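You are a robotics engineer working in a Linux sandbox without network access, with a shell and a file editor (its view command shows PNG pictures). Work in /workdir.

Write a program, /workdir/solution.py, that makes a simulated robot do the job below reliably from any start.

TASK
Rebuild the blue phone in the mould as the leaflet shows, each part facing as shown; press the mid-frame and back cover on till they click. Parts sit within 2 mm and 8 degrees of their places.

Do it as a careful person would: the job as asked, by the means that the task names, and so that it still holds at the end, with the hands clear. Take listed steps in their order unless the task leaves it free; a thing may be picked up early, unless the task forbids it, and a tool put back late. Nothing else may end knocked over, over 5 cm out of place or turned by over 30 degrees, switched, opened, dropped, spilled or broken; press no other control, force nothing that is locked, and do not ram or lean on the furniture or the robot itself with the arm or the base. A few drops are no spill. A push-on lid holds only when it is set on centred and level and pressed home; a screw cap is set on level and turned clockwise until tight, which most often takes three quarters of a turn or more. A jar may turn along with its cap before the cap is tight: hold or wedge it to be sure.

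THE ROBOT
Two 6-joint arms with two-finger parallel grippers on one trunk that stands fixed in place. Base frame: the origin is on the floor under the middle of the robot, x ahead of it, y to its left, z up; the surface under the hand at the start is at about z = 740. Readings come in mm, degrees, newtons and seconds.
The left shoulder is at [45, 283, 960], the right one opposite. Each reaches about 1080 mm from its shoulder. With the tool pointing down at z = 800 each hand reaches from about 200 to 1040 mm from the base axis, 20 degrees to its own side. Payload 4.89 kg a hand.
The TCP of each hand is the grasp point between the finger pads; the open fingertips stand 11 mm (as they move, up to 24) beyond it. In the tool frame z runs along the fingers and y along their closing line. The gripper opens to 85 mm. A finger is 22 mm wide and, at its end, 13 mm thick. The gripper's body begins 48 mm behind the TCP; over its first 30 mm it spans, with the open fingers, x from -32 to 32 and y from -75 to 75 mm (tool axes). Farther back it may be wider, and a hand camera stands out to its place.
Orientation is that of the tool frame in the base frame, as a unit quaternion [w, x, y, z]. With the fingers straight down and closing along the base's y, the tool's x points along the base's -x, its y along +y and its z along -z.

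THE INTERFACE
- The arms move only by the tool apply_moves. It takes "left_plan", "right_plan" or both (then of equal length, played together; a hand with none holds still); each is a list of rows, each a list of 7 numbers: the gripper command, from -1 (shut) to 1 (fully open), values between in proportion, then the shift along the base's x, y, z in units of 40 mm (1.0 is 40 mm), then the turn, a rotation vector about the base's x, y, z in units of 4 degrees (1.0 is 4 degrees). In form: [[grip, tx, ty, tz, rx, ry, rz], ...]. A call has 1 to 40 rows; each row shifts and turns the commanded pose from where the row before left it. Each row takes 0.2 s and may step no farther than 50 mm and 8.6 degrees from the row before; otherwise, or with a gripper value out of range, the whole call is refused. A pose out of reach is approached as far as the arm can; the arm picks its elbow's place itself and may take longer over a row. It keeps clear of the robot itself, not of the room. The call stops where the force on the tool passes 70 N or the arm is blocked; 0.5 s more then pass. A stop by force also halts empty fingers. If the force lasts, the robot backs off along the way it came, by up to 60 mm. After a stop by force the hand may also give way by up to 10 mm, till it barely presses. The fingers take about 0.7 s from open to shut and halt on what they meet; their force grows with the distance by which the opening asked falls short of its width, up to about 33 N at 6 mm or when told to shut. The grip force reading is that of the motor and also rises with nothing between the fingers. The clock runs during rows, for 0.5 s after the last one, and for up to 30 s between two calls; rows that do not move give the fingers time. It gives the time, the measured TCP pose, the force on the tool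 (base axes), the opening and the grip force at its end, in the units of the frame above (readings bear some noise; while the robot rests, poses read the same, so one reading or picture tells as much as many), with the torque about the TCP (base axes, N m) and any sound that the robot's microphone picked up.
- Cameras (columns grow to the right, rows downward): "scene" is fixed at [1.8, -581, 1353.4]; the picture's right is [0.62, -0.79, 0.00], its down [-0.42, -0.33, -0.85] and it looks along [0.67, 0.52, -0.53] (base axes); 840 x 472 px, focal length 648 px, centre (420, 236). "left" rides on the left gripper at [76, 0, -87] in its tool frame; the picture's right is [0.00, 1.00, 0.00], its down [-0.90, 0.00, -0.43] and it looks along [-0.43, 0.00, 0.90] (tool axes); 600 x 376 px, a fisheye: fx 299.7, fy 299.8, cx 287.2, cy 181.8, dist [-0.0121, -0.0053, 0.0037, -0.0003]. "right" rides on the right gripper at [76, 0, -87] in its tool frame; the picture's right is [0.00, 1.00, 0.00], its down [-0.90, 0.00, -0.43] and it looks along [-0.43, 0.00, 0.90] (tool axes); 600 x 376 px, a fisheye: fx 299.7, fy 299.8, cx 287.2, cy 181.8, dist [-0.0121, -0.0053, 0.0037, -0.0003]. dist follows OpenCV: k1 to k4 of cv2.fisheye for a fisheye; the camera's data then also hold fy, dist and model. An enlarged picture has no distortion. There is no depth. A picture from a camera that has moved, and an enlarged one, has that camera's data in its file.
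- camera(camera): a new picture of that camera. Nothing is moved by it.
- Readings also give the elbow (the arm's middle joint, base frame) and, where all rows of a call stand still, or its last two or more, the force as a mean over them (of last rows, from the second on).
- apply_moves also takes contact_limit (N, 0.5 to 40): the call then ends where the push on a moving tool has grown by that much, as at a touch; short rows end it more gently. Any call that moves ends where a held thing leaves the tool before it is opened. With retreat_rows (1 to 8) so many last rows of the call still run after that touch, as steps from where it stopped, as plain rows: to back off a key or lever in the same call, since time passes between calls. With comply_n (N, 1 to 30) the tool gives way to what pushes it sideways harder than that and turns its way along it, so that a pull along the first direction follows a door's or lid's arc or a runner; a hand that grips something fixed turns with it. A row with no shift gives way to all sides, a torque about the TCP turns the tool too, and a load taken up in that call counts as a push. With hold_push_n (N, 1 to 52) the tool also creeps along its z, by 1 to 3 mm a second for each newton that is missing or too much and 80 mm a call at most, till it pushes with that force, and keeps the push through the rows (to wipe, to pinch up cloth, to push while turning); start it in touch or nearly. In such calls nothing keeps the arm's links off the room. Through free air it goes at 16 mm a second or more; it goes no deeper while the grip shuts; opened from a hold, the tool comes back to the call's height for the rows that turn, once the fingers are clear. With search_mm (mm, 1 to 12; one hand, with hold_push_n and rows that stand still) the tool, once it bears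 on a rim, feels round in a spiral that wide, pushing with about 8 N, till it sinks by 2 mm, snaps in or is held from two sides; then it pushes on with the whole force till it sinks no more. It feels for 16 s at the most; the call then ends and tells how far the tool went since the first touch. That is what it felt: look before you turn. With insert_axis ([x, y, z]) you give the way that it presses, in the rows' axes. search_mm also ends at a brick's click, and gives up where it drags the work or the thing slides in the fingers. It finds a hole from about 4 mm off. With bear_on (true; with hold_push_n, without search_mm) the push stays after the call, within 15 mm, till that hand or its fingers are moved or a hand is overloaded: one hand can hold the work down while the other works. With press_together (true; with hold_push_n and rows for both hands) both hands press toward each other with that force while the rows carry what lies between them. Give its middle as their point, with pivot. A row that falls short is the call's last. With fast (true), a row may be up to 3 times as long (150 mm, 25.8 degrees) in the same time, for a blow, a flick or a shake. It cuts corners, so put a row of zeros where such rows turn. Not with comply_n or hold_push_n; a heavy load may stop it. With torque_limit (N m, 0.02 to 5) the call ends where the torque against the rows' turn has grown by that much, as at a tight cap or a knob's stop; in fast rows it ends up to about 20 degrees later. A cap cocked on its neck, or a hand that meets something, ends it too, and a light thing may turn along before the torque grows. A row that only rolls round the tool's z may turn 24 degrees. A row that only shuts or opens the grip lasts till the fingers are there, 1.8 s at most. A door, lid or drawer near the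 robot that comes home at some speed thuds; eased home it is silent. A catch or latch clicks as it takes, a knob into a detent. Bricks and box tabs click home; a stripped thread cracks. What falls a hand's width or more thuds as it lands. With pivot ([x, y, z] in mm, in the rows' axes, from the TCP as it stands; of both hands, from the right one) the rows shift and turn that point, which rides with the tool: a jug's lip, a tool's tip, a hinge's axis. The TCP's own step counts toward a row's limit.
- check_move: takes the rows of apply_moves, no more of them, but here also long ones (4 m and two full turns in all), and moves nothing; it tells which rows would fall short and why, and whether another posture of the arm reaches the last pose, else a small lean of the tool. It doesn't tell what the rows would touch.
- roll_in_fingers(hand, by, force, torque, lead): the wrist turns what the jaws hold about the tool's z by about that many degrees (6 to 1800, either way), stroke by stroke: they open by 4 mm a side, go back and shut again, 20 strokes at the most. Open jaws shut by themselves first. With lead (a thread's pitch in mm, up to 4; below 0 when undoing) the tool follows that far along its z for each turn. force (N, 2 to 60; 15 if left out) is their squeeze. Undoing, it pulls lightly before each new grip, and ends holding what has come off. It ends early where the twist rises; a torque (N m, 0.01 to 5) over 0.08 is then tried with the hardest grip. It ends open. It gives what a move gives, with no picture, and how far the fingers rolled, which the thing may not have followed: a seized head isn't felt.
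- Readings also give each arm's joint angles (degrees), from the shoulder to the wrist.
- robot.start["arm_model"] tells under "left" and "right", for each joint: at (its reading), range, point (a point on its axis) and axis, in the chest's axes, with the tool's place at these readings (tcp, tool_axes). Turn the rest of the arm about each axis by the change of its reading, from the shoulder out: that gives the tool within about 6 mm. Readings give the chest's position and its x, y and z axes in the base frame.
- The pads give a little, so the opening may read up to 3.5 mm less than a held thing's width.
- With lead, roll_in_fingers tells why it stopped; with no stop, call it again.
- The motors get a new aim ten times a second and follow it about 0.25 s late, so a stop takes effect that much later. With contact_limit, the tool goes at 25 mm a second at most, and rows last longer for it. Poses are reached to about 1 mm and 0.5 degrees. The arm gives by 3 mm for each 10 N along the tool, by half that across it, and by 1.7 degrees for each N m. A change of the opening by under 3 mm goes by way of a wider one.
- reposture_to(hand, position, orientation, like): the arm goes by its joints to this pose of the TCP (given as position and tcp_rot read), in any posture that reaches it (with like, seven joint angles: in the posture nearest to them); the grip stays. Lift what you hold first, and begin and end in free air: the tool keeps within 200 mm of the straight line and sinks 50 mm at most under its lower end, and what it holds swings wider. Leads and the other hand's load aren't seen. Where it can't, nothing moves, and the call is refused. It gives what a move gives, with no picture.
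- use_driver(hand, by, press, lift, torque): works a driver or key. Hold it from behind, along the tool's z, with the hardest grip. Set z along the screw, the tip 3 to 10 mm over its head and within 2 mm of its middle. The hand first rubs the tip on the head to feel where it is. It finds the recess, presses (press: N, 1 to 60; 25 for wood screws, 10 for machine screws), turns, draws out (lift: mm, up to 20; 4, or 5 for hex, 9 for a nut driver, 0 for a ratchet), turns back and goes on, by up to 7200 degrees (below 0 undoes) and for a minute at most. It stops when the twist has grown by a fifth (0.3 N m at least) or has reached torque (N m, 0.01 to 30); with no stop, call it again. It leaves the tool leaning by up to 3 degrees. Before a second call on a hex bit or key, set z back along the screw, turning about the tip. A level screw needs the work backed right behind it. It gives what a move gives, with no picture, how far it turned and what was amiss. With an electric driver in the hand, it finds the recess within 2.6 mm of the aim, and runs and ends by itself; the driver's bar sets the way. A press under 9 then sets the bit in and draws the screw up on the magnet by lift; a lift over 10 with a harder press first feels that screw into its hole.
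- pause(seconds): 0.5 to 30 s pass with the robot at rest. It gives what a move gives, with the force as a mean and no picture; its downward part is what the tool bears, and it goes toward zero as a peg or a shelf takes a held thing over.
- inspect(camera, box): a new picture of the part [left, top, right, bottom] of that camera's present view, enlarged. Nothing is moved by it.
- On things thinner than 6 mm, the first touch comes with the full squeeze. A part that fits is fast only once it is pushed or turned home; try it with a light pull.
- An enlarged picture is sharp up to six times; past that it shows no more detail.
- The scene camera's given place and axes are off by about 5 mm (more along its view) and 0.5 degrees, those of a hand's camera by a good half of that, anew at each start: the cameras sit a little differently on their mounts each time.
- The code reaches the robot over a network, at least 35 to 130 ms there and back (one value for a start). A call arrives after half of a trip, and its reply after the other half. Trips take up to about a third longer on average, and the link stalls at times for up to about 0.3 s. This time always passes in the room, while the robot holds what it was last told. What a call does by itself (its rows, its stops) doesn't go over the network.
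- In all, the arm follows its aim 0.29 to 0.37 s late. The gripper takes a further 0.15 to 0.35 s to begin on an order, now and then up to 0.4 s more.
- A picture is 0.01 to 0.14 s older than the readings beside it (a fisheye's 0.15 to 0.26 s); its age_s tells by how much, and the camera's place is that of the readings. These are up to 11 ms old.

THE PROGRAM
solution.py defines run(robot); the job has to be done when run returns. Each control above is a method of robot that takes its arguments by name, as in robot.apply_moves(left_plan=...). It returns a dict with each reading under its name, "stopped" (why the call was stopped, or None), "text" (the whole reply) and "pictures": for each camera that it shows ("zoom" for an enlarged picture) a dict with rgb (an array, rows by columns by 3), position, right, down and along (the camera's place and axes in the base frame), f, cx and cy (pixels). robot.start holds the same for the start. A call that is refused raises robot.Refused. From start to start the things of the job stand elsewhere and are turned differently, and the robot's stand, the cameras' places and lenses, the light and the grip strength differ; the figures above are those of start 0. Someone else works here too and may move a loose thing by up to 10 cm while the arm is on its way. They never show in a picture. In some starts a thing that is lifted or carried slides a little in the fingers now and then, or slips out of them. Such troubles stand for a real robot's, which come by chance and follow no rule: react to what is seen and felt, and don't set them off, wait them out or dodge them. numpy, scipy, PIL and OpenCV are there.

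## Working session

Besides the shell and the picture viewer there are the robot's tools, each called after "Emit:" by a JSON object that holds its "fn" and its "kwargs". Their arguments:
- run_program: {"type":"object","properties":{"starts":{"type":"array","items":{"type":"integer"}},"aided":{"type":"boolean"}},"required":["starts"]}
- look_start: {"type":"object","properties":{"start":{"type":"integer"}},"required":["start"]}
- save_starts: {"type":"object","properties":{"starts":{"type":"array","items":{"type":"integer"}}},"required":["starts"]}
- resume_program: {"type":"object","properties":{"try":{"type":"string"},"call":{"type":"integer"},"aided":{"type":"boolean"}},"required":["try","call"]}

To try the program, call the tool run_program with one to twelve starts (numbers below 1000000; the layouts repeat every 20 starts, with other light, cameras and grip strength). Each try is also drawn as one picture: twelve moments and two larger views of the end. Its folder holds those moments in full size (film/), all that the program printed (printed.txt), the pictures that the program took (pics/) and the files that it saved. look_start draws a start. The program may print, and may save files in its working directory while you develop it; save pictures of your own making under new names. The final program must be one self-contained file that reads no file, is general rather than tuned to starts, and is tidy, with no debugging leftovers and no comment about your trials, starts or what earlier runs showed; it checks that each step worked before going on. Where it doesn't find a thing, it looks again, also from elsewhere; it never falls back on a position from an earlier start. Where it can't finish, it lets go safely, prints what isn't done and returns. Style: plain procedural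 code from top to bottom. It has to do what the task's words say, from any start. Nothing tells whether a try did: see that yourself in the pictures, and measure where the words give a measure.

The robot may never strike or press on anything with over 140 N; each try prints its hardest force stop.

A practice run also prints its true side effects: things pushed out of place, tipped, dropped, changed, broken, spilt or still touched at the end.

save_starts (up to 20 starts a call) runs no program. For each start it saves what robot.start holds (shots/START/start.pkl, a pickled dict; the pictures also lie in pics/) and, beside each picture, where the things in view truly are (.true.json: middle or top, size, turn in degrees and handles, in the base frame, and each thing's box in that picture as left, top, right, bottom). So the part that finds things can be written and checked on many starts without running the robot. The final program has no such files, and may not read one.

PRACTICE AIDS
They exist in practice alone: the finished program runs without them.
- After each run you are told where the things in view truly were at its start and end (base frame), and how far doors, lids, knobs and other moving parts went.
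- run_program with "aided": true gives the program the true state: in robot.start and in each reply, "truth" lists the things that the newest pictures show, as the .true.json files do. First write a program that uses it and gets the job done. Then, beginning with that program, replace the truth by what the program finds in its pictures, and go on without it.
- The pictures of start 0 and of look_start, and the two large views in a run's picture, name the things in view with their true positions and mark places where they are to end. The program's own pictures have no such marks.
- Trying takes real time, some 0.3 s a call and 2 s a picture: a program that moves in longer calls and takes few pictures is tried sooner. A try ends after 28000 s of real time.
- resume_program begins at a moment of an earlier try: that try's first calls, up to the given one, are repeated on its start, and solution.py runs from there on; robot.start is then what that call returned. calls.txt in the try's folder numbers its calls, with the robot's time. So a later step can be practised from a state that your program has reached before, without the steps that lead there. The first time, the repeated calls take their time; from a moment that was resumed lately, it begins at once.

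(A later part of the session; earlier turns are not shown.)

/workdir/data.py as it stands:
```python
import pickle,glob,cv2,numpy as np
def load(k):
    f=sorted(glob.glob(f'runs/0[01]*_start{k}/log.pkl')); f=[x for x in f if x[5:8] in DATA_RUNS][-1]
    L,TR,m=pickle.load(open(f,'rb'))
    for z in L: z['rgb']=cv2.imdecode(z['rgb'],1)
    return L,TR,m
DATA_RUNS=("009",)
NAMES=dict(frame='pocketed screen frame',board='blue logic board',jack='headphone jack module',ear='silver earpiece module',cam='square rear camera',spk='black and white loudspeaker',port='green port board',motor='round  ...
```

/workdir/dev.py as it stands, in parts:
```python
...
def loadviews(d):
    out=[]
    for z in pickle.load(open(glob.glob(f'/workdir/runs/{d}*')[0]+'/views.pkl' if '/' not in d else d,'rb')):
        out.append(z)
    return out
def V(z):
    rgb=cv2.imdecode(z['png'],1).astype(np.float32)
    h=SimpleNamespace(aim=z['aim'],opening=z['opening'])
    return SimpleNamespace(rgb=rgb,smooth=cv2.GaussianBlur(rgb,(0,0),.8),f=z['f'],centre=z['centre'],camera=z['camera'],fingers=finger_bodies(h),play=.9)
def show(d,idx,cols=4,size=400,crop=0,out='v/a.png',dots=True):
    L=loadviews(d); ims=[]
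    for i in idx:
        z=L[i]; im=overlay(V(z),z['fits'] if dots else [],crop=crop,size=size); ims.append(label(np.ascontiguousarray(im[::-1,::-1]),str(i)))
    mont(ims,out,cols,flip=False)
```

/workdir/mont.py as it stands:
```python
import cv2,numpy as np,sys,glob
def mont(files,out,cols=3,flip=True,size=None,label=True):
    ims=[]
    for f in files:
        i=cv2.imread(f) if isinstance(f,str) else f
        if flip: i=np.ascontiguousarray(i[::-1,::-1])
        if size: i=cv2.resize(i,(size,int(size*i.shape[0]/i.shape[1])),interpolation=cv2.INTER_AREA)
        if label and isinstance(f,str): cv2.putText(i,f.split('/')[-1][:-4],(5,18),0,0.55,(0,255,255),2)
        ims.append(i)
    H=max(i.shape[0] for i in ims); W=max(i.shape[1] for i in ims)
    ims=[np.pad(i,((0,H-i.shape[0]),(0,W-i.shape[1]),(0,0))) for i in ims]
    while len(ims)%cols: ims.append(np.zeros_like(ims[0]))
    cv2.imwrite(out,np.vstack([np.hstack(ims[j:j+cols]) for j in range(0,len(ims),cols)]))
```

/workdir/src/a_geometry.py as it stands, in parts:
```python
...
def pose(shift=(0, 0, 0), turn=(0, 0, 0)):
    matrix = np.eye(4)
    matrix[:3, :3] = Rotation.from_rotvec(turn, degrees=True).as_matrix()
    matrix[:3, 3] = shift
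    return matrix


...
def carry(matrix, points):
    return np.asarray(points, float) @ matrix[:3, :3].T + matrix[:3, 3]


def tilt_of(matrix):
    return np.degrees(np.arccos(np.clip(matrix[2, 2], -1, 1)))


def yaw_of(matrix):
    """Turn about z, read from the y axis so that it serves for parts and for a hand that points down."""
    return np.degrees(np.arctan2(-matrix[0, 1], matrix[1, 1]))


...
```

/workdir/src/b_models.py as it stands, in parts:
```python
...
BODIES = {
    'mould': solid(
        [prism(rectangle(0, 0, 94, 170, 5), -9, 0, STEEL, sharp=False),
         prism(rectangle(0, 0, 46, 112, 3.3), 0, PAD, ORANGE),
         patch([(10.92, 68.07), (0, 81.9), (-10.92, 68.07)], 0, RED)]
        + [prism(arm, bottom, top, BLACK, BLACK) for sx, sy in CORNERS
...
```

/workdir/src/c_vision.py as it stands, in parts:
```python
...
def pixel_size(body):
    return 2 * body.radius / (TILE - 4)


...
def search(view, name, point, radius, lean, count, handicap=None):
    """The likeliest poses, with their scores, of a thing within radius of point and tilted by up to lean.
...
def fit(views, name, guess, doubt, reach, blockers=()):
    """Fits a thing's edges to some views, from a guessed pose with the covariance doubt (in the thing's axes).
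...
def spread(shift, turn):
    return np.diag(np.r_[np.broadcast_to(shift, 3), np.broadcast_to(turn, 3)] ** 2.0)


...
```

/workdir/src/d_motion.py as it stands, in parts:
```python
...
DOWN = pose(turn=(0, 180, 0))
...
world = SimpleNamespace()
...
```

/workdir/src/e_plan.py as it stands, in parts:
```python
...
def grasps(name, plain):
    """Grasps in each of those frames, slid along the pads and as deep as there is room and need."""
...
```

```bash
cd /workdir && cat dev.py tail_dev.py t15.py t19.py ed.py build.sh summ.py
```

```text
import glob,sys,time,pickle
for f in sorted(glob.glob('/workdir/src/[a-z]_*.py')): exec(compile(open(f).read(),f,'exec'))
from data import load,NAMES
from mont import mont
np.set_printoptions(suppress=True,precision=2,linewidth=200)
KEY=dict(frame='screen frame',board='logic board',jack='jack',ear='earpiece',cam='camera',spk='speaker',port='port board',motor='motor',batt='battery',mid='mid-frame',cover='back cover',mould='mould')
def mkview(z,HE=np.eye(4)):
    C=np.eye(4); C[:3,:3]=Rotation.from_matrix(np.c_[z['right'],z['down'],z['along']]).as_matrix(); C[:3,3]=z['position']
    rgb=z['rgb'].astype(np.float32)
    return SimpleNamespace(rgb=rgb,smooth=cv2.GaussianBlur(rgb,(0,0),.8),f=z['f'],centre=np.array([z['cx'],z['cy']])-.5,camera=C@HE,fingers=[],play=.6)
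def overlay(view,items,crop=None,size=300,blockers=()):
    im=view.rgb[...,::-1].astype(np.uint8).copy(); k=2; im=cv2.resize(im,None,fx=k,fy=k,interpolation=cv2.INTER_CUBIC); c=None
    for name,P in items:
        seen=inv(view.camera)@P; b=BODIES[name]
        e=visible_edges(view,b,seen,[(o,inv(view.camera)@p) for o,p in [*blockers,*view.fingers]])
        uv=(pixels(view,carry(seen,e[0]))+.5)*k-.5
        for u in uv: cv2.circle(im,tuple(np.int32(np.clip(u,-1e4,1e4)*16)),24,(0,255,0) if c is None else (255,0,255),-1,cv2.LINE_AA,4)
        if c is None: m=carry(seen,b.middle); c=pixels(view,m)*k; r=int(view.f*k*(crop or b.radius*1.3+3)/m[2])
    if c is not None and crop!=0:
        im=cv2.getRectSubPix(im,(2*r,2*r),(float(c[0]),float(c[1])))
    return cv2.resize(im,(size,size*im.shape[0]//im.shape[1]),interpolation=cv2.INTER_AREA)
def label(im,s):
    for i,l in enumerate(s.split('\n')): cv2.putText(im,l,(3,14+15*i),0,.45,(0,0,0),3); cv2.putText(im,l,(3,14+15*i),0,.45,(0,255,255),1)
    return im
def loadviews(d):
    out=[]
    for z in pickle.load(open(glob.glob(f'/workdir/runs/{d}*')[0]+'/views.pkl' if '/' not in d else d,'rb')):
        out.append(z)
    return out
def V(z):
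    rgb=cv2.imdecode(z['png'],1).astype(np.float32)
    h=SimpleNamespace(aim=z['aim'],opening=z['opening'])
    return SimpleNamespace(rgb=rgb,smooth=cv2.GaussianBlur(rgb,(0,0),.8),f=z['f'],centre=z['centre'],camera=z['camera'],fingers=finger_bodies(h),play=.9)
def show(d,idx,cols=4,size=400,crop=0,out='v/a.png',dots=True):
    L=loadviews(d); ims=[]
    for i in idx:
        z=L[i]; im=overlay(V(z),z['fits'] if dots else [],crop=crop,size=size); ims.append(label(np.ascontiguousarray(im[::-1,::-1]),str(i)))
    mont(ims,out,cols,flip=False)


import pickle,time,sys
np.set_printoptions(suppress=True,precision=2,linewidth=200)
VIEWS=[]; TRUTH={}; STATES=[]
NAMES={'screen frame':'pocketed screen frame','logic board':'blue logic board','jack':'headphone jack module','earpiece':'silver earpiece module','camera':'square rear camera','speaker':'black and white loudspeaker','port board':'green port board','motor':'round vibration motor','battery':'yellow-banded battery','mid-frame':'small mid-frame','back cover':'blue back cover'}
LOG=open('log.txt','w'); T0=time.process_time()
def log(*a): print(f'[{world.robot.n}]',*a,file=LOG,flush=True)
def note(r):
    t=r.get('truth') or []
    if isinstance(t,dict): t=t.get('things',[])
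    for x in t: TRUTH[x['name']]=x
class Spy:
    def __init__(s,r): s.r=r; s.start=r.start; s.Refused=r.Refused; s.n=0; note(r.start)
    def __getattr__(s,k):
        def f(**a):
            r=getattr(s.r,k)(**a); note(r); s.n+=1
            if r.get('heard'): log('HEARD',r['heard'])
            if r.get('stopped'): log('   stop',sys._getframe(3).f_code.co_name,sys._getframe(4).f_code.co_name,str(r['stopped'])[:110],r.get(world.hand.side+'_wrist_force'))
            return r
        return f
def tr(name):
    t=TRUTH.get(NAMES.get(name)); return t and (t['centre'],t['yaw'],t['tilt'])
_look=look
def look(hand,point,radius):
    v=_look(hand,point,radius); v.n=len(VIEWS)
    VIEWS.append(dict(png=cv2.imencode('.jpg',v.rgb.astype(np.uint8),[1,96])[1],f=v.f,centre=v.centre,camera=v.camera,aim=hand.aim,mount=hand.mount,opening=hand.opening,side=hand.side,call=world.robot.n,fits=[],truth=dict(TRUTH),by=sys._getframe(1).f_code.co_name,point=point,parts=dict(world.parts),placed=list(world.placed),mould=getattr(world,'mould',None)))
    return v
_fit=refit
def refit(views,name,guess,*a):
    r=_fit(views,name,guess,*a); by=sys._getframe(1).f_code.co_name
    if by in ('watch','hover','bring_to_seat','misplaced','align','gauge_fingertips'):
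        for v in views: VIEWS[v.n]['fits'].append((name,VIEWS[v.n]['camera']@inv(v.camera)@r.pose))
        if by!='align' or r.support<.6: log('   ',by,'v',views[0].n,name,f's{r.support:.2f} c{r.colour:.2f}',six_of(inv(guess)@r.pose),tr(name) if by in ('misplaced','hover') else '')
    return r
_rec=recognise
def recognise(views,name,*a):
    r=_rec(views,name,*a)
    if r:
        for v in views: VIEWS[v.n]['fits'].append((name,r.pose))
        log('  recognise v',views[0].n,name,f's{r.support:.2f} c{r.colour:.2f}',carry(r.pose,BODIES[name].middle),f'yaw {yaw_of(r.pose):.1f} tilt {tilt_of(r.pose):.1f}',tr(name))
    else: log('  recognise v',views[0].n,name,None,tr(name))
    return r
_dev=deviation
def deviation(name,place,target):
    r=_dev(name,place,target); by=sys._getframe(1).f_code.co_name
    if by!='watch': log('      dev',by,name,f'side {r[0]:.2f} h {r[1].min():.2f}..{r[1].max():.2f}',six_of(inv(target)@place))
    return r
def traced(fn,show):
    f=globals()[fn]
    def g(*a):
        r=f(*a); log(fn,*show(r,*a)); return r
    globals()[fn]=g
traced('find',lambda r,n,*a:(n,centre_of(n),f'yaw {yaw_of(world.parts[n]):.1f} tilt {tilt_of(world.parts[n]):.1f}',tr(n),f'cpu {time.process_time()-T0:.0f}'))
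traced('sightings',lambda r,n,v,l,j:(n,l,np.array(r).round().tolist()))
traced('calibrate',lambda r,h:(h.side,six_of(h.mount),six_of(world.mould)))
traced('gauge_fingertips',lambda r,h:(h.side,six_of(h.mount)))
traced('choose_grasp',lambda r,h,n,t:(h.side,n,r and (' '.join(f'{k} {float(v):.1f}' for k,v in vars(r).items() if k not in('pose','seat')),'direct' if r.seat is not None else 'INDIRECT',f'wrist {wrist_turn(h,r.pose):.0f} lean {tilt_of(r.pose@DOWN):.0f}')))
traced('choose_drag',lambda r,h,n,t:(h.side,n,r and (f'cost {r.cost:.1f}',r.shift,r.pose[:3,3]-centre_of(n))))
traced('choose_nudge',lambda r,h,n:(n,r and (r.shift,round(r.turn,1),r.pose[:3,3]-centre_of(n))))
traced('drag_part',lambda *a:())
traced('touch',lambda r,*a:(f'short {r:.1f}',))
traced('approach',lambda r,*a:(r,))
traced('pick',lambda r,h,n,g:(n,r and (r.known,six_of(DOWN@pose((0,0,-tip_length(h.opening)))@r.pose)),h.asked,h.opening,world.reply[h.side+'_finger_force']))
traced('release_height',lambda r,*a:()) if 0 else None
traced('lay_down',lambda r,h,n,*a:(n,on_bench(h.aim[:3,3]),holding(h)))
traced('bring_to_seat',lambda r,h,n,hold,s:(n,r,hold.known,holding(h),'height',((h.aim@hold.pose)[2,3]-s[2,3]).round(1)))
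traced('misplaced',lambda r,*a:(list(r),))
traced('press',lambda r,*a:(r,))
_mp=move_part
def move_part(name,to_seat):
    STATES.append((world.robot.n,name,pickle.dumps({k:v for k,v in vars(world).items() if k not in('robot','reply')}))); log('==== move_part',name,to_seat,'clock',world.reply['clock'])
    return _mp(name,to_seat)
_run=run
def run(robot):
    try: _run(Spy(robot))
    finally:
        pickle.dump(VIEWS,open('views.pkl','wb')); pickle.dump(STATES,open('states.pkl','wb')); log('END',[(n,tr(n)) for n in ORDER]); print('calls',world.robot.n,'views',len(VIEWS),'cpu',round(time.process_time()-T0))
from dev import *
L=loadviews('026_start9')
z=L[39]; world.mould=z['mould']; world.parts=z['parts']; world.placed=z['placed']
views=[V(L[39]),V(L[40])]; name='port board'
r=recognise(views,name,z['point'],22,180,blockers(name))
print(r.support,r.colour,carry(r.pose,BODIES[name].middle),yaw_of(r.pose),tilt_of(r.pose))
for reach in (1.5,2.5,4):
    q=r
    for k in range(3):
        q=fit(r.views,name,q.pose,spread(2,10),reach,blockers(name)); print(reach,q.support,q.colour,carry(q.pose,BODIES[name].middle),yaw_of(q.pose),tilt_of(q.pose))
ims=[]
for v in views:
    for sc,g in search(v,name,z['point'],22,180,3):
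        f=fit([v],name,g,spread(6,12),1.3*pixel_size(BODIES[name])); print(sc,f.support,f.colour,carry(f.pose,BODIES[name].middle),yaw_of(f.pose),tilt_of(f.pose))
        ims.append(overlay(v,[(name,f.pose)],size=300))
mont(ims,'v/a.png',3)
from dev import *
name=sys.argv[1]; ims=[]
for a in sys.argv[2:]:
    d,idx=a.split(':'); L=loadviews(d)
    for i in map(int,idx.split(',')):
        z=L[i]; f=[x for x in z['fits'] if x[0]==name][-1:]
        v=V(z); seen=inv(v.camera)@f[0][1]; m=carry(seen,BODIES[name].middle); c=pixels(v,m); r=v.f*(BODIES[name].radius*1.3+3)/m[2]; k=130/r
        M=np.array([[k,0,130-k*c[0]],[0,k,130-k*c[1]]]); b=cv2.warpAffine(v.rgb[...,::-1].astype(np.uint8),M,(260,260),flags=cv2.INTER_CUBIC); a=b.copy()
        for u in pixels(v,carry(seen,visible_edges(v,BODIES[name],seen,[])[0])): cv2.circle(a,tuple(np.int32((M@[*u,1])*16)),12,(0,255,0),-1,cv2.LINE_AA,4)
        ims+=[label(b,d[5:]+' '+str(i)),a]
mont(ims,'v/a.png',6,flip=False)
def sub(f,a,b):
    s=open(f).read(); assert s.count(a)==1,(f,a,s.count(a)); open(f,'w').write(s.replace(a,b))
def cut(f,a,z,b):
    s=open(f).read(); assert s.count(a)==1,(f,a,s.count(a)); i=s.index(a); j=s.index(z,i+1) if z else len(s); open(f,'w').write(s[:i]+b+s[j:])
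A,B,C,D,P,F,G,H=['/workdir/src/'+n+'.py' for n in 'a_geometry b_models c_vision d_motion e_plan f_find g_handle h_job'.split()]
#!/bin/sh
cat src/[a-z]_*.py "$@" > solution.py && python -m pyflakes solution.py 2>/dev/null | grep -v redefinition; python -c "import ast;ast.parse(open('solution.py').read())"; wc -l solution.py
import sys,glob,re
for d in sorted(glob.glob(f'/workdir/runs/{sys.argv[1]}*'),key=lambda d:int(d.split('start')[-1])):
    try: L=open(d+'/log.txt').read().split('\n')
    except Exception: print(d,'no log'); continue
    out=[]; cur=None; n=0
    for l in L:
        m=re.match(r'\[(\d+)\] (.*)',l)
        if not m: continue
        c,t=m.group(1),m.group(2).strip()
        if t.startswith('==== move_part'):
            w=t.split(); nm=' '.join(w[2:-3]); out.append(f'| {nm.split()[0][:5]}'+('' if w[-3]=='True' else '(aside)')); n=0
        elif t.startswith('choose_grasp'):
            if 'INDIRECT' in t and 'aside' not in out[-1]: out.append('ind')
            if t.endswith('None'): out.append('NOGRASP')
        elif t.startswith('choose_nudge'): out.append('nudge'+('None' if t.endswith('None') else ''))
        elif t.startswith('drag_part'): out.append(f'DRAG@{c}')
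        elif t.startswith('approach False'): out.append(f'APPR@{c}')
        elif t.startswith('pick') and ' None ' in t: out.append(f'MISS@{c}')
        elif t.startswith('pick') and 'False' in t: out.append('unk')
        elif t.startswith('dev bring'): n+=1
        elif t.startswith('bring_to_seat') and not t.startswith('bring_to_seat v'): out.append(f'{n}' if 'True True True' in t else f'BRING{n}@{c}')
        elif t.startswith('stop') and 'left the tool' in t: out.append(f'SLIP@{c}')
        elif t.startswith('stop') and 'changed by as much' not in t: out.append(f'STOP@{c}')
        elif t.startswith('stop bring'): out.append('c')
        elif t.startswith('misplaced [') and t!='misplaced []': out.append('?'+t[10:].replace("'",''))
        elif t.startswith('HEARD'): out.append(t[6:])
        elif t.startswith('press False'): out.append(f'NOCLICK@{c}')
        elif t.startswith('recognise v'):
            s=re.search(r' s([\d.]+) c(-?[\d.]+)',t)
            if not s or float(s.group(1))<.5 or float(s.group(1))+float(s.group(2))<1.15: out.append('~'+t.split()[3][:3])
    p=open(d+'/printed.txt').read().strip().split('\n')
    print(d.split('/')[-1],' '.join(out),'=>',p[-2][:90] if len(p)>1 else '',p[-1][:80]); print()
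```

```bash
cd /workdir && python -c "
from dev import *
show('030_start26',[39,41,42,43,44,54,55,56],4,400)
" && grep -n "motor" runs/030_start30/log.txt | cut -c1-230 | head -120
```

```text
42:[78] sightings motor 40 [[613.0, -100.0, 744.0]]
43:[82]   recognise v 37 motor s0.13 c-0.07 [601.2  -92.66 775.85] yaw -5.4 tilt 23.3 ([588.0, -41.0, 742.0], -29.0, 180)
44:[82]   recognise v 37 motor s0.13 c-0.07 [600.89 -92.68 776.3 ] yaw 118.3 tilt 25.1 ([588.0, -41.0, 742.0], -29.0, 180)
45:[82] sightings motor 180 [[590.0, -41.0, 735.0], [673.0, -134.0, 748.0], [600.0, -82.0, 741.0]]
46:[86]   recognise v 39 motor s0.37 c-0.28 [590.2  -41.32 740.27] yaw 168.7 tilt 5.4 ([588.0, -41.0, 742.0], -29.0, 180)
47:[86]   recognise v 39 motor s0.63 c0.61 [590.14 -41.3  740.09] yaw 118.5 tilt 175.2 ([588.0, -41.0, 742.0], -29.0, 180)
48:[86] find motor [590.14 -41.3  742.13] yaw 118.5 tilt 175.2 ([588.0, -41.0, 742.0], -29.0, 180) cpu 216
317:[304] ==== move_part motor True clock 774.2
318:[304]       dev off_seat motor side 129.48 h -22.51..-14.67 [  18.   -126.12  -15.06   -2.22 -179.28    7.43]
319:[304] choose_grasp right motor ('width 9.5 pitch 180.0 slide 5.0 rise 0.5 bite 3.0 length 3.6 grounded 1.0 cramp 0.0 leaflet 0.0 flush 0.0 cost 36.6', 'INDIRECT', 'wrist -116 lean 5')
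320:[304] choose_drag right motor ('cost 44.8', array([18.  , -0.03,  0.  ]), array([2.  , 4.  , 2.16]))
322:[307]     hover v 120 motor s0.72 c0.46 [-1.87  2.69  0.08 -0.32 -0.08 -0.14] ([588.0, -41.0, 742.0], -29.0, 180)
327:[314] pick motor None 14.52557954216752 14.9 0.1
328:[318]   recognise v 121 motor s0.39 c-0.26 [600.57 -40.88 741.59] yaw -131.7 tilt 2.7 ([601.0, -40.0, 742.0], -36.0, 180)
329:[318]   recognise v 121 motor s0.68 c0.61 [600.46 -41.29 742.57] yaw 49.4 tilt 178.7 ([601.0, -40.0, 742.0], -36.0, 180)
330:[318] find motor [600.46 -41.29 741.85] yaw 49.4 tilt 178.7 ([601.0, -40.0, 742.0], -36.0, 180) cpu 304
331:[318] ==== move_part motor True clock 808.9
332:[318]       dev off_seat motor side 145.19 h -22.51..-15.23 [133.89 -22.58 -15.34  -7.06 178.7   -0.97]
333:[318] choose_grasp right motor ('width 9.5 pitch 165.0 slide -9.0 rise 1.5 bite 2.7 length 3.5 grounded 1.0 cramp 0.0 leaflet 0.0 flush 0.0 cost 36.6', 'INDIRECT', 'wrist 70 lean 15')
334:[318] choose_drag right motor ('cost 44.6', array([18.  , -0.03,  0.  ]), array([0.  , 4.  , 1.85]))
336:[321]     hover v 123 motor s0.41 c0.11 [-1.09  0.29  0.    0.4   0.17 -0.56] ([601.0, -40.0, 742.0], -36.0, 180)
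340:[325]     watch v 124 motor s0.31 c-0.20 [ 1.11 -1.73 -0.    0.11 -0.06  0.02] 
341:[326] pick motor (np.False_, array([  -8.71,    0.12,    5.4 ,  -63.53, -153.3 ,    8.44])) 6.485978769846042 9.9 6.7
344:[329] lay_down motor [-24.23  98.99  14.22] True
345:[335]   recognise v 125 motor s0.40 c-0.27 [659.62 -53.64 741.63] yaw -53.8 tilt 2.1 ([660.0, -54.0, 742.0], 75.0, 180)
346:[335]   recognise v 125 motor s0.71 c0.63 [659.45 -53.97 742.41] yaw -45.9 tilt 178.9 ([660.0, -54.0, 742.0], 75.0, 180)
347:[335] find motor [659.45 -53.97 741.83] yaw -45.9 tilt 178.9 ([660.0, -54.0, 742.0], 75.0, 180) cpu 320
348:[335] ==== move_part motor True clock 861.4
349:[335]       dev off_seat motor side 186.13 h -22.50..-15.26 [ 73.21 166.73 -15.35   1.21 179.92   1.76]
350:[335] choose_grasp right motor ('width 9.5 pitch 180.0 slide 10.1 rise 0.0 bite 3.5 length 0.9 grounded 1.0 cramp 0.0 leaflet 0.0 flush 0.0 cost 34.2', 'INDIRECT', 'wrist 8 lean 1')
351:[335] choose_drag right motor ('cost 44.2', array([ -0.03, -18.  ,   0.  ]), array([0.  , 0.  , 1.86]))
353:[338]     hover v 127 motor s0.56 c0.56 [-0.36  0.89  0.07  1.14  0.51 -0.22] ([660.0, -54.0, 742.0], 75.0, 180)
358:[342]     watch v 128 motor s0.78 c0.37 [-0.62  0.49  0.01  0.83  0.27  0.04] 
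359:[343] pick motor (False, array([  10.12,    0.02,    3.52, -109.58, -142.8 ,    0.  ])) 6.525579542167463 9.9 6.8
362:[345] lay_down motor [-47.49 111.6   18.61] True
363:[351]   recognise v 129 motor s0.40 c-0.27 [656.28 -67.89 741.73] yaw 4.6 tilt 2.8 ([656.0, -68.0, 742.0], 152.0, 180)
364:[351]   recognise v 129 motor s0.69 c0.60 [656.24 -68.07 741.31] yaw 98.1 tilt 177.9 ([656.0, -68.0, 742.0], 152.0, 180)
365:[351] find motor [656.24 -68.07 741.91] yaw 98.1 tilt 177.9 ([656.0, -68.0, 742.0], 152.0, 180) cpu 342
366:[351] ==== move_part motor True clock 916.0
367:[351]       dev off_seat motor side 175.72 h -22.51..-15.10 [   7.15 -174.24  -15.27   10.64  178.69   -2.97]
368:[351] choose_grasp right motor ('width 9.5 pitch 180.0 slide 3.4 rise 0.0 bite 3.5 length 3.6 grounded 1.0 cramp 0.0 leaflet 0.0 flush 0.0 cost 34.7', 'INDIRECT', 'wrist 18 lean 2')
369:[351] choose_drag right motor ('cost 44.2', array([ -0.03, -18.  ,   0.  ]), array([0. , 0. , 1.9]))
371:[354]     hover v 131 motor s0.46 c0.46 [ 0.64 -0.25 -0.06 -0.24  0.17  0.21] ([656.0, -68.0, 742.0], 152.0, 180)
376:[358]     watch v 132 motor s0.56 c0.29 [ 0.08 -0.59  0.   -0.15  0.35 -0.3 ] 
377:[359] pick motor (False, array([   3.38,    0.03,    3.62,   90.  , -155.88,   -0.  ])) 6.52557954216752 10.0 5.9
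380:[361] lay_down motor [ -5.48 106.68  14.31] True
381:[367]   recognise v 133 motor s0.38 c-0.29 [656.15 -77.51 743.14] yaw 86.7 tilt 11.8 ([658.0, -78.0, 742.0], -5.0, 180)
382:[367]   recognise v 133 motor s0.73 c0.63 [656.48 -77.7  743.42] yaw 80.7 tilt 178.8 ([658.0, -78.0, 742.0], -5.0, 180)
383:[367] find motor [656.48 -77.7  741.84] yaw 80.7 tilt 178.8 ([658.0, -78.0, 742.0], -5.0, 180) cpu 364
384:[367] ==== move_part motor True clock 976.0
385:[367]       dev off_seat motor side 176.54 h -22.51..-15.24 [  84.1  -150.07  -15.34   -9.06  178.99   -1.51]
386:[367] choose_grasp right motor ('width 9.5 pitch 180.0 slide 8.4 rise 0.0 bite 3.5 length 2.8 grounded 1.0 cramp 0.0 leaflet 0.0 flush 0.0 cost 34.3', 'INDIRECT', 'wrist 2 lean 1')
387:[367] choose_drag right motor ('cost 44.2', array([ -0.03, -18.  ,   0.  ]), array([0.  , 0.  , 1.86]))
389:[370]     hover v 135 motor s0.42 c0.56 [ 0.32 -1.25  0.02 -0.62  0.27 -0.3 ] ([658.0, -78.0, 742.0], -5.0, 180)
394:[374]     watch v 136 motor s0.71 c0.43 [ 0.31 -0.6   0.01 -0.65  0.25 -0.01] 
395:[375] pick motor (False, array([   8.39,    0.03,    3.13,   90.  , -155.88,   -0.  ])) 6.52557954216735 9.8 12.3
397:[376] lay_down motor [  0.25 107.65  30.3 ] False
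398:[382]   recognise v 137 motor None ([691.0, -27.0, 742.0], 10.0, 180)
399:[382]   recognise v 137 motor None ([691.0, -27.0, 742.0], 10.0, 180)
400:[384] sightings motor 180 [[690.0, -26.0, 741.0], [609.0, -105.0, 739.0], [612.0, -90.0, 740.0]]
401:[388]   recognise v 140 motor s0.22 c-0.02 [690.66 -27.52 741.13] yaw 107.3 tilt 63.4 ([691.0, -27.0, 742.0], 10.0, 180)
402:[388]   recognise v 140 motor s0.71 c0.61 [689.93 -27.3  741.93] yaw -134.0 tilt 178.8 ([691.0, -27.0, 742.0], 10.0, 180)
403:[388] find motor [689.93 -27.3  741.84] yaw -134.0 tilt 178.8 ([691.0, -27.0, 742.0], 10.0, 180) cpu 392
404:[388] ==== move_part motor True clock 1046.8
405:[388]       dev off_seat motor side 229.56 h -22.50..-15.25 [-207.21   75.82  -15.35   -1.64  179.07    1.19]
406:[388] choose_grasp right motor ('width 9.5 pitch 180.0 slide 10.1 rise 0.0 bite 3.5 length 1.8 grounded 1.0 cramp 0.0 leaflet 9.3 flush 0.0 cost 36.5', 'INDIRECT', 'wrist 70 lean 1')
407:[388] choose_drag right motor ('cost 44.6', array([ -0.03, -18.  ,   0.  ]), array([ 0.  , -4.  ,  1.86]))
409:[391]     hover v 142 motor s0.58 c0.61 [ 1.06  0.82 -0.03 -0.    0.63 -0.36] ([691.0, -27.0, 742.0], 10.0, 180)
414:[395]     watch v 143 motor s0.66 c0.43 [ 0.75 -0.08 -0.    0.06  0.14 -0.19] 
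415:[396] pick motor (False, array([ 10.05,   0.01,   2.4 , 166.3 , -68.88,  -0.  ])) 6.48597876984627 10.1 12.4
418:[398] lay_down motor [-54.83 105.15  15.89] True
419:[404]   recognise v 144 motor s0.42 c-0.26 [655.39 -56.29 741.22] yaw 64.5 tilt 2.2 ([656.0, -57.0, 742.0], 57.0, 180)
420:[404]   recognise v 144 motor s0.75 c0.62 [655.3  -56.53 740.71] yaw 8.9 tilt 179.2 ([656.0, -57.0, 742.0], 57.0, 180)
421:[404] find motor [655.3  -56.53 741.82] yaw 8.9 tilt 179.2 ([656.0, -57.0, 742.0], 57.0, 180) cpu 413
422:[404] ==== move_part motor True clock 1099.4
423:[404]       dev off_seat motor side 186.76 h -22.50..-15.30 [176.35  18.55 -15.37   9.48 179.42   1.21]
424:[404] choose_grasp right motor ('width 9.5 pitch 180.0 slide 10.1 rise 0.0 bite 3.5 length 0.9 grounded 1.0 cramp 0.0 leaflet 0.0 flush 0.0 cost 34.2', 'INDIRECT', 'wrist 3 lean 1')
425:[404] choose_drag right motor ('cost 44.2', array([ -0.03, -18.  ,   0.  ]), array([0.  , 0.  , 1.84]))
427:[407]     hover v 146 motor s0.43 c0.52 [-0.84 -0.61 -0.01 -0.09  0.34 -0.48] ([656.0, -57.0, 742.0], 57.0, 180)
432:[411]     watch v 147 motor s0.75 c0.37 [ 0.3  -0.62 -0.01  0.27  0.75 -0.07] 
433:[412] pick motor (False, array([  10.11,   -0.01,    4.67,  -23.49, -178.46,    0.  ])) 6.5255795421674065 10.3 6.5
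436:[414] lay_down motor [-18.35 111.83  16.55] True
437:[420]   recognise v 148 motor s0.41 c-0.26 [654.68 -68.33 741.87] yaw -134.6 tilt 3.4 ([654.0, -69.0, 742.0], -63.0, 180)
438:[420]   recognise v 148 motor s0.74 c0.63 [654.51 -68.88 743.12] yaw -156.7 tilt 178.5 ([654.0, -69.0, 742.0], -63.0, 180)
439:[420] find motor [654.51 -68.88 741.86] yaw -156.7 tilt 178.5 ([654.0, -69.0, 742.0], -63.0, 180) cpu 432
440:[420] ==== move_part motor True clock 1156.0
441:[420]       dev off_seat motor side 182.00 h -22.51..-15.21 [-168.27   38.03  -15.33  -10.35 -178.29    0.66]
442:[420] choose_grasp right motor ('width 9.5 pitch 180.0 slide 6.7 rise 0.0 bite 3.5 length 3.6 grounded 1.0 cramp 0.0 leaflet 0.0 flush 0.0 cost 34.5', 'INDIRECT', 'wrist 18 lean 1')
443:[420] choose_drag right motor ('cost 44.2', array([ -0.03, -18.  ,   0.  ]), array([0.  , 0.  , 1.89]))
445:[423]     hover v 150 motor s0.49 c0.51 [ 0.31 -1.48  0.04  0.04 -0.79 -0.41] ([654.0, -69.0, 742.0], -63.0, 180)
450:[427]     watch v 151 motor s0.69 c0.34 [ 0.17  0.42  0.   -0.28 -0.67  0.21] 
451:[428] pick motor (False, array([  6.71,   0.03,   4.04, 178.46, -23.49,  -0.  ])) 6.5255795421674065 9.5 12.6
454:[430] lay_down motor [-28.74 101.    14.39] True
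455:[436]   recognise v 152 motor s0.41 c-0.26 [658.83 -75.04 741.49] yaw -1.6 tilt 2.2 ([659.0, -75.0, 742.0], 61.0, 180)
456:[436]   recognise v 152 motor s0.74 c0.61 [658.66 -75.18 740.96] yaw -174.6 tilt 178.7 ([659.0, -75.0, 742.0], 61.0, 180)
457:[436] find motor [658.66 -75.18 741.84] yaw -174.6 tilt 178.7 ([659.0, -75.0, 742.0], 61.0, 180) cpu 452
458:[436] ==== move_part motor True clock 1211.3
459:[436]       dev off_seat motor side 184.15 h -22.51..-15.24 [-168.93  -44.9   -15.34    8.63 -179.45    1.91]
460:[436] choose_grasp right motor ('width 9.5 pitch 180.0 slide 8.4 rise 0.0 bite 3.5 length 2.8 grounded 1.0 cramp 0.0 leaflet 0.0 flush 0.0 cost 34.3', 'INDIRECT', 'wrist 1 lean 1')
461:[436] choose_drag right motor ('cost 44.2', array([ -0.03, -18.  ,   0.  ]), array([0.  , 0.  , 1.87]))
463:[439]     hover v 154 motor s0.47 c0.53 [-0.08  0.88 -0.09 -0.05 -0.   -0.29] ([659.0, -75.0, 742.0], 61.0, 180)
468:[443]     watch v 155 motor s0.68 c0.38 [-0.7   0.67 -0.01 -0.26 -0.66 -0.06] 
469:[444] pick motor (False, array([  8.37,  -0.01,   4.18, 178.46, -23.49,  -0.  ])) 6.52557954216735 9.6 12.3
472:[446] lay_down motor [-18.46 102.03  14.7 ] True
473:[452]   recognise v 156 motor s0.39 c-0.27 [660.52 -88.33 738.49] yaw -177.9 tilt 5.2 ([659.0, -86.0, 742.0], -152.0, 180)
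474:[452]   recognise v 156 motor s0.67 c0.64 [660.35 -88.29 738.32] yaw 126.5 tilt 175.4 ([659.0, -86.0, 742.0], -152.0, 180)
475:[452] find motor [660.35 -88.29 742.11] yaw 126.5 tilt 175.4 ([659.0, -86.0, 742.0], -152.0, 180) cpu 472
476:[452] ==== move_part motor True clock 1272.2
477:[452]       dev off_seat motor side 177.62 h -22.51..-14.70 [ -57.75 -163.56  -15.08   10.21 -178.86    7.06]
478:[452] choose_grasp right motor ('width 9.5 pitch 180.0 slide 10.1 rise 0.0 bite 3.5 length 0.9 grounded 1.0 cramp 0.0 leaflet 0.0 flush 0.0 cost 35.4', 'INDIRECT', 'wrist -147 lean 5')
479:[452] choose_drag right motor ('cost 44.3', array([ -0.03, -18.  ,   0.  ]), array([0.  , 0.  , 2.04]))
481:[455]     hover v 158 motor s0.53 c0.47 [-2.1  -1.86  0.18  0.02  0.11 -0.62] ([659.0, -86.0, 742.0], -152.0, 180)
486:[462] pick motor None 14.52557954216752 14.9 0.0
487:[466]   recognise v 159 motor s0.41 c-0.28 [662.82 -90.   738.96] yaw -107.5 tilt 2.6 ([662.0, -88.0, 742.0], -148.0, 180)
488:[466]   recognise v 159 motor s0.70 c0.65 [663.11 -89.91 739.01] yaw 138.1 tilt 177.1 ([662.0, -88.0, 742.0], -148.0, 180)
489:[466] find motor [663.11 -89.91 741.97] yaw 138.1 tilt 177.1 ([662.0, -88.0, 742.0], -148.0, 180) cpu 492
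490:[466] ==== move_part motor True clock 1324.8
491:[466]       dev off_seat motor side 181.90 h -22.51..-14.98 [-101.17 -144.02  -15.22    4.9  -177.22   -1.44]
492:[466] choose_grasp right motor ('width 9.5 pitch 180.0 slide 10.1 rise 0.0 bite 3.5 length 0.9 grounded 1.0 cramp 0.0 leaflet 0.0 flush 0.0 cost 34.6', 'INDIRECT', 'wrist 46 lean 3')
493:[466] choose_drag right motor ('cost 44.2', array([ -0.03, -18.  ,   0.  ]), array([0.  , 0.  , 1.94]))
```

View /workdir/v/a.png

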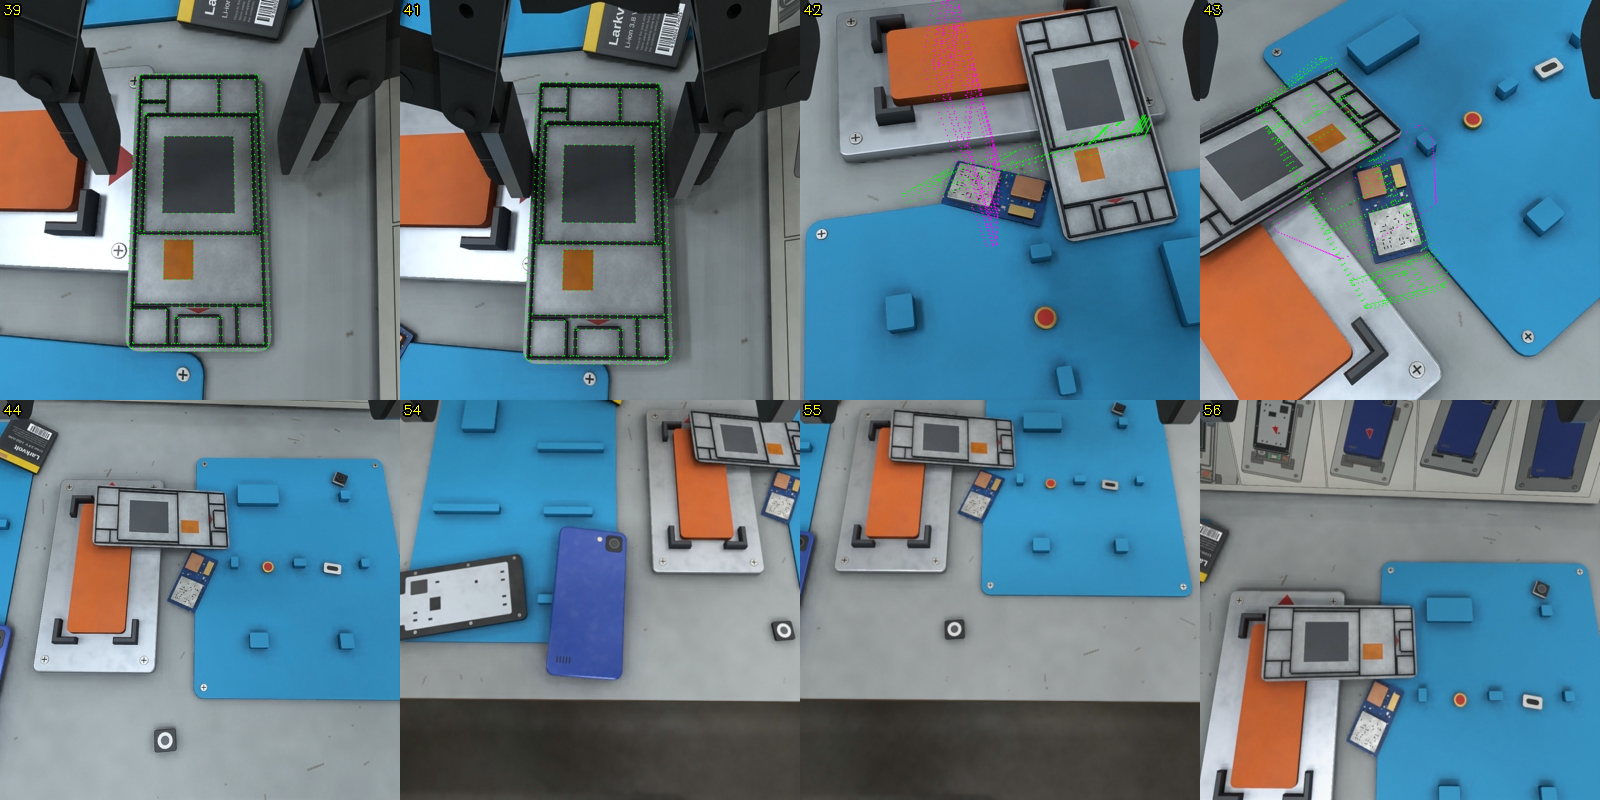

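```bash
cd /workdir && cat > t30.py <<'E'
from dev import *
L=loadviews('030_start26'); name='screen frame'
ims=[]
for i in (44,55,56):
    z=L[i]; world.mould=z['mould']; world.parts=z['parts']; world.placed=z['placed']; v=V(z)
    print(i,z['point'])
    for lean in (40,180):
        t=time.time()
        for sc,g in search(v,name,z['point'],105,lean,4):
            f=fit([v],name,g,spread(5,12),1.3*pixel_size(BODIES[name])); print(lean,round(sc,2),round(f.support,2),round(f.colour,2),carry(g,BODIES[name].middle),carry(f.pose,BODIES[name].middle),round(yaw_of(f.pose)),round(tilt_of(f.pose)))
        print(time.time()-t)
E
python t30.py
```

```text
44 [580.49 -82.49 746.58]
40 0.66 0.91 0.84 [639.11 -44.29 746.58] [634.16 -49.34 757.22] -177 12
40 0.33 0.08 0.2 [669.78  33.78 746.58] [669.92  35.3  748.95] -106 31
40 0.3 0.15 0.18 [585.12 -68.8  746.58] [584.63 -68.13 746.25] 70 43
40 0.25 0.06 0.13 [483.09 -15.46 746.58] [478.26 -19.74 747.3 ] 95 11
1.1476707458496094
180 0.88 0.23 -0.13 [618.45  20.24 746.58] [620.65  21.58 748.09] 105 83
180 0.84 0.31 0.04 [ 698.6  -184.61  746.58] [ 695.52 -182.12  744.37] -1 69
180 0.84 0.1 -0.16 [574.99  21.46 746.58] [577.4   21.16 748.1 ] 81 95
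180 0.82 0.13 0.23 [ 484.35 -184.86  746.58] [ 485.31 -185.19  747.14] 180 92
3.9720723628997803
55 [500.5 -95.1 744. ]
40 0.42 0.06 0.26 [ 425.03 -185.87  744.  ] [ 425.93 -187.62  743.81] 0 35
40 0.41 0.06 0.21 [424.16 -48.29 744.  ] [429.57 -47.35 744.19] 0 22
40 0.4 0.06 0.33 [ 424.65 -125.66  744.  ] [ 424.47 -126.79  743.41] 0 40
40 0.4 0.06 0.23 [423.89  -5.32 744.  ] [429.61  -6.53 743.63] 0 22
0.7502307891845703
180 0.89 0.44 0.32 [ 404.23 -197.34  744.  ] [ 404.78 -197.31  744.49] 180 93
180 0.88 0.53 0.39 [407.27 -23.5  744.  ] [405.26 -24.01 743.15] 0 87
180 0.87 0.41 0.5 [ 404.02 -163.45  744.  ] [ 404.89 -163.38  744.52] 180 93
180 0.87 0.52 0.02 [407.48 -57.46 744.  ] [408.85 -57.59 743.83] 0 79
2.378361940383911
56 [685.5  -94.43 744.  ]
40 0.8 0.93 0.8 [635.07 -46.56 744.  ] [633.09 -50.1  754.41] -177 12
40 0.41 0.18 0.3 [807.54  14.53 744.  ] [806.61  16.82 743.99] -174 37
40 0.34 0.21 0.17 [605.13 -77.79 744.  ] [605.36 -76.66 746.27] -100 44
40 0.32 0.17 0.16 [807.95 -44.48 744.  ] [806.83 -42.69 743.49] -5 22
0.6853973865509033
180 0.82 0.02 -0.22 [ 700.31 -172.24  744.  ] [ 699.7  -171.42  743.68] -180 103
180 0.8 0.93 0.8 [635.07 -46.56 744.  ] [633.09 -50.1  754.41] -177 12
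180 0.75 0.18 -0.07 [ 700.06 -135.58  744.  ] [ 702.39 -129.39  742.26] 120 110
180 0.63 0.32 0.22 [580.   -27.74 744.  ] [579.77 -27.46 743.52] 104 85
2.3627755641937256
```

```bash
cd /workdir && cat > t31.py <<'E'
from dev import *
S=pickle.load(open('runs/030_start30/states.pkl','rb'))
print([(s[0],s[1]) for s in S])
st=[s for s in S if s[0]==351][0]
vars(world).update(pickle.loads(st[2])); name='motor'; hand=world.hand
G=grasps(name,False)
from collections import defaultdict
best=defaultdict(list)
for g in G: best[g.pitch].append(g)
for p in sorted(best):
    g=max(best[p],key=lambda g:g.bite); print(p,len(best[p]),{k:round(float(v),1) for k,v in vars(g).items() if k!='pose'},round(tilt_of(g.pose@DOWN)))
E
python t31.py; grep -l "motor" runs/*start10/log.txt | while read f; do echo $f; grep "find motor" $f | head -2; done; cat x3.py tail_res.py; sed -n 493,540p runs/030_start30/log.txt | cut -c1-200
```

```text
[(86, 'screen frame'), (124, 'screen frame'), (145, 'logic board'), (177, 'camera'), (193, 'camera'), (230, 'logic board'), (241, 'earpiece'), (262, 'jack'), (273, 'jack'), (304, 'motor'), (318, 'motor'), (335, 'motor'), (351, 'motor'), (367, 'motor'), (388, 'motor'), (404, 'motor'), (420, 'motor'), (436, 'motor'), (452, 'motor'), (466, 'motor'), (480, 'motor'), (496, 'motor'), (512, 'motor'), (520, 'motor'), (524, 'motor')]
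-165 143 {'width': 9.5, 'pitch': -165.0, 'slide': 7.5, 'rise': 1.5, 'bite': 2.9, 'length': 4.4, 'grounded': 1.0, 'cramp': 0.0, 'leaflet': 0.0} 13
-150 63 {'width': 9.5, 'pitch': -150.0, 'slide': 10.5, 'rise': 1.5, 'bite': 2.4, 'length': 1.8, 'grounded': 1.0, 'cramp': 0.0, 'leaflet': 0.0} 32
-135 40 {'width': 9.5, 'pitch': -135.0, 'slide': 10.0, 'rise': 2.5, 'bite': 2.0, 'length': 1.9, 'grounded': 1.0, 'cramp': 0.0, 'leaflet': 62.3} 43
150 53 {'width': 9.5, 'pitch': 150.0, 'slide': -9.0, 'rise': 2.5, 'bite': 2.3, 'length': 3.2, 'grounded': 1.0, 'cramp': 0.0, 'leaflet': 33.7} 28
165 143 {'width': 9.5, 'pitch': 165.0, 'slide': -7.5, 'rise': 1.5, 'bite': 2.9, 'length': 4.4, 'grounded': 1.0, 'cramp': 0.0, 'leaflet': 0.0} 13
180 312 {'width': 9.5, 'pitch': 180.0, 'slide': -8.4, 'rise': 0.0, 'bite': 3.5, 'length': 3.6, 'grounded': 1.0, 'cramp': 0.0, 'leaflet': 0.0} 2
runs/022_start10/log.txt
[86] find motor [586.22 -41.26 742.1 ] yaw -142.5 tilt 175.5 ([588.0, -41.0, 742.0], -29.0, 180) cpu 130
[290] find motor [588.11 -41.61 741.89] yaw 122.1 tilt 178.1 ([588.0, -41.0, 742.0], -29.0, 180) cpu 175


_bring=bring_to_seat; BIASED=set(); RNG=np.random.default_rng(1)
def bring_to_seat(hand,name,hold,seat):
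    if name not in BIASED and name not in PRESSED:
        BIASED.add(name); a=RNG.uniform(0,7); b=pose((1.8*np.cos(a),1.8*np.sin(a),0),(0,0,RNG.normal()*(4 if is_small(name) else .7))); log('BIAS',six_of(b)); seat=seat@b
    return _bring(hand,name,hold,seat)
def run(robot):
    resume(robot,'022_start9',103)
    try:
        for name in ['jack','earpiece','camera','port board']:
            for k in range(1):
                hand=hand_for(centre_of(name)); g=choose_grasp(hand,name,False)
                hold=pick(hand,name,g)
                if hold is None: find(name); continue
                p=carry(world.mould,(*on_bench(free_spot(name,0)[:3,3])[:2].clip((-300,-80),(300,60)),0)); tool=upright((p[0]+20,p[1],743+52+10*k),easy_yaw(hand,p))@pose(turn=(0,50,0))
                travel(hand,tool); set_opening(hand,30); world.robot.pause(seconds=1)
                world.parts[name]=pose((p[0],p[1],743))
                find(name)
                t=tr(name); log('DROPPED',name,t)
                if t[2]>60: break
        log('ASSEMBLE')
        assemble(); print('done')
    except Trouble as e: print(e)
    finally: dump(); log('END',[(n,tr(n)) for n in ORDER])


def resume(robot,run_dir,call):
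    st=[s for s in pickle.load(open(f'/workdir/runs/{run_dir}/states.pkl','rb')) if s[0]==call][-1]
    vars(world).update(pickle.loads(st[2])); world.robot=Spy(robot); world.robot.n=call
    world.reply=world.robot.pause(seconds=.5)
def dump():
    pickle.dump(VIEWS,open('views.pkl','wb')); pickle.dump(STATES,open('states.pkl','wb'))
[466] choose_drag right motor ('cost 44.2', array([ -0.03, -18.  ,   0.  ]), array([0.  , 0.  , 1.94]))
[468] touch short 0.0
[469]     hover v 161 motor s0.61 c0.54 [-0.26  1.45  0.   -0.07 -0.22  0.4 ] ([662.0, -88.0, 742.0], -148.0, 180)
[470] touch short 0.0
[471]    stop touch g stopped in row 11 (right hand): the force on the tool changed by as much as was asked; the commanded pose now  [0.3, 0.2, 0.5]
[471] touch short 2.8
[471] approach True
[473]     watch v 162 motor s0.72 c0.45 [ 0.12 -1.98  0.   -0.01 -0.38  0.38] 
[474]    stop pick g stopped in row 3 (right hand): the held thing left the tool; the commanded pose is now the measured one [-0.4, 0.1, 0.4]
[474] pick motor (False, array([  10.01,    0.  ,    3.14,  109.58, -142.8 ,   -0.  ])) 6.5255795421674065 5.6 0.0
[480]   recognise v 163 motor s0.29 c-0.29 [666.27 -89.97 739.68] yaw 176.9 tilt 29.2 ([665.0, -89.0, 742.0], -145.0, 180)
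[480]   recognise v 163 motor s0.72 c0.67 [665.88 -89.79 738.3 ] yaw -119.5 tilt 177.8 ([665.0, -89.0, 742.0], -145.0, 180)
[480] find motor [665.88 -89.79 741.92] yaw -119.5 tilt 177.8 ([665.0, -89.0, 742.0], -145.0, 180) cpu 508
[480] ==== move_part motor True clock 1367.0
[480]       dev off_seat motor side 184.95 h -22.51..-15.08 [-114.42  137.36  -15.27   -0.82  178.31    2.32]
[480] choose_grasp right motor ('width 9.5 pitch 180.0 slide 10.1 rise 0.0 bite 3.5 length 1.8 grounded 1.0 cramp 0.0 leaflet 0.0 flush 0.0 cost 34.3', 'INDIRECT', 'wrist -3 lean 2')
[480] choose_drag right motor ('cost 44.2', array([ -0.03, -18.  ,   0.  ]), array([0.  , 0.  , 1.93]))
[482] touch short 0.0
[483]     hover v 165 motor s0.44 c0.55 [-2.22 -0.83 -0.01 -0.03  0.18  0.01] ([665.0, -89.0, 742.0], -145.0, 180)
[484] touch short 0.0
[485]    stop touch g stopped in row 10 (right hand): the force on the tool changed by as much as was asked; the commanded pose now  [0.4, -0.2, 0.6]
[485] touch short 2.5
[485] approach True
[487]     watch v 166 motor s0.72 c0.39 [-0.53  0.02 -0.    0.51 -0.14  0.03] 
[488] pick motor (False, array([  10.02,   -0.1 ,    3.52, -166.3 ,  -68.88,    0.  ])) 6.485978769846156 9.7 12.8
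[490]    stop touch g stopped in row 10 (right hand): the force on the tool changed by as much as was asked; the commanded pose now  [0.0, -0.3, 1.2]
[490] touch short 3.9
[490] lay_down motor [-14.14 105.76  17.1 ] True
[496]   recognise v 167 motor s0.28 c-0.30 [657.81 -99.31 741.78] yaw 16.0 tilt 29.7 ([656.0, -95.0, 745.0], -16.0, 125)
[496]   recognise v 167 motor s0.74 c0.67 [657.98 -99.5  740.34] yaw -46.4 tilt 178.4 ([656.0, -95.0, 745.0], -16.0, 125)
[496] find motor [657.98 -99.5  741.87] yaw -46.4 tilt 178.4 ([656.0, -95.0, 745.0], -16.0, 125) cpu 529
[496] ==== move_part motor True clock 1420.9
[496]       dev off_seat motor side 175.51 h -22.51..-15.18 [104.42 133.63 -15.31   2.09 179.43  -2.43]
[496] choose_grasp right motor ('width 9.5 pitch 180.0 slide 10.1 rise 0.0 bite 3.5 length 0.9 grounded 1.0 cramp 0.0 leaflet 0.0 flush 0.0 cost 34.2', 'INDIRECT', 'wrist -4 lean 2')
[496] choose_drag right motor ('cost 44.2', array([ -0.03, -18.  ,   0.  ]), array([0.  , 0.  , 1.89]))
[498] touch short 0.0
[499]     hover v 169 motor s0.45 c0.55 [ 0.24 -0.82  0.01 -0.09 -0.48  0.07] ([656.0, -95.0, 745.0], -16.0, 125)
[500] touch short 0.0
[501]    stop touch g stopped in row 11 (right hand): the force on the tool changed by as much as was asked; the commanded pose now  [0.4, -0.3, 0.0]
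[501] touch short 1.9
[501] approach True
[503]     watch v 170 motor s0.81 c0.47 [-0.02 -0.85 -0.    0.33  0.3   0.13] 
[504] pick motor (False, array([  10.11,   -0.  ,    4.1 ,  -90.  , -155.88,    0.  ])) 6.5255795421674065 9.7 7.4
[506]    stop touch g stopped in row 12 (right hand): the force on the tool changed by as much as was asked; the commanded pose now  [0.4, 0.4, -0.1]
[506] touch short 4.5
[506] lay_down motor [-10.84 108.74  17.51] True
[512]   recognise v 171 motor s0.27 c-0.24 [ 657.48 -104.11  743.15] yaw 26.9 tilt 51.7 ([655.0, -103.0, 742.0], 75.0, 180)
[512]   recognise v 171 motor s0.74 c0.66 [ 656.93 -103.36  741.6 ] yaw -60.9 tilt 178.4 ([655.0, -103.0, 742.0], 75.0, 180)
```

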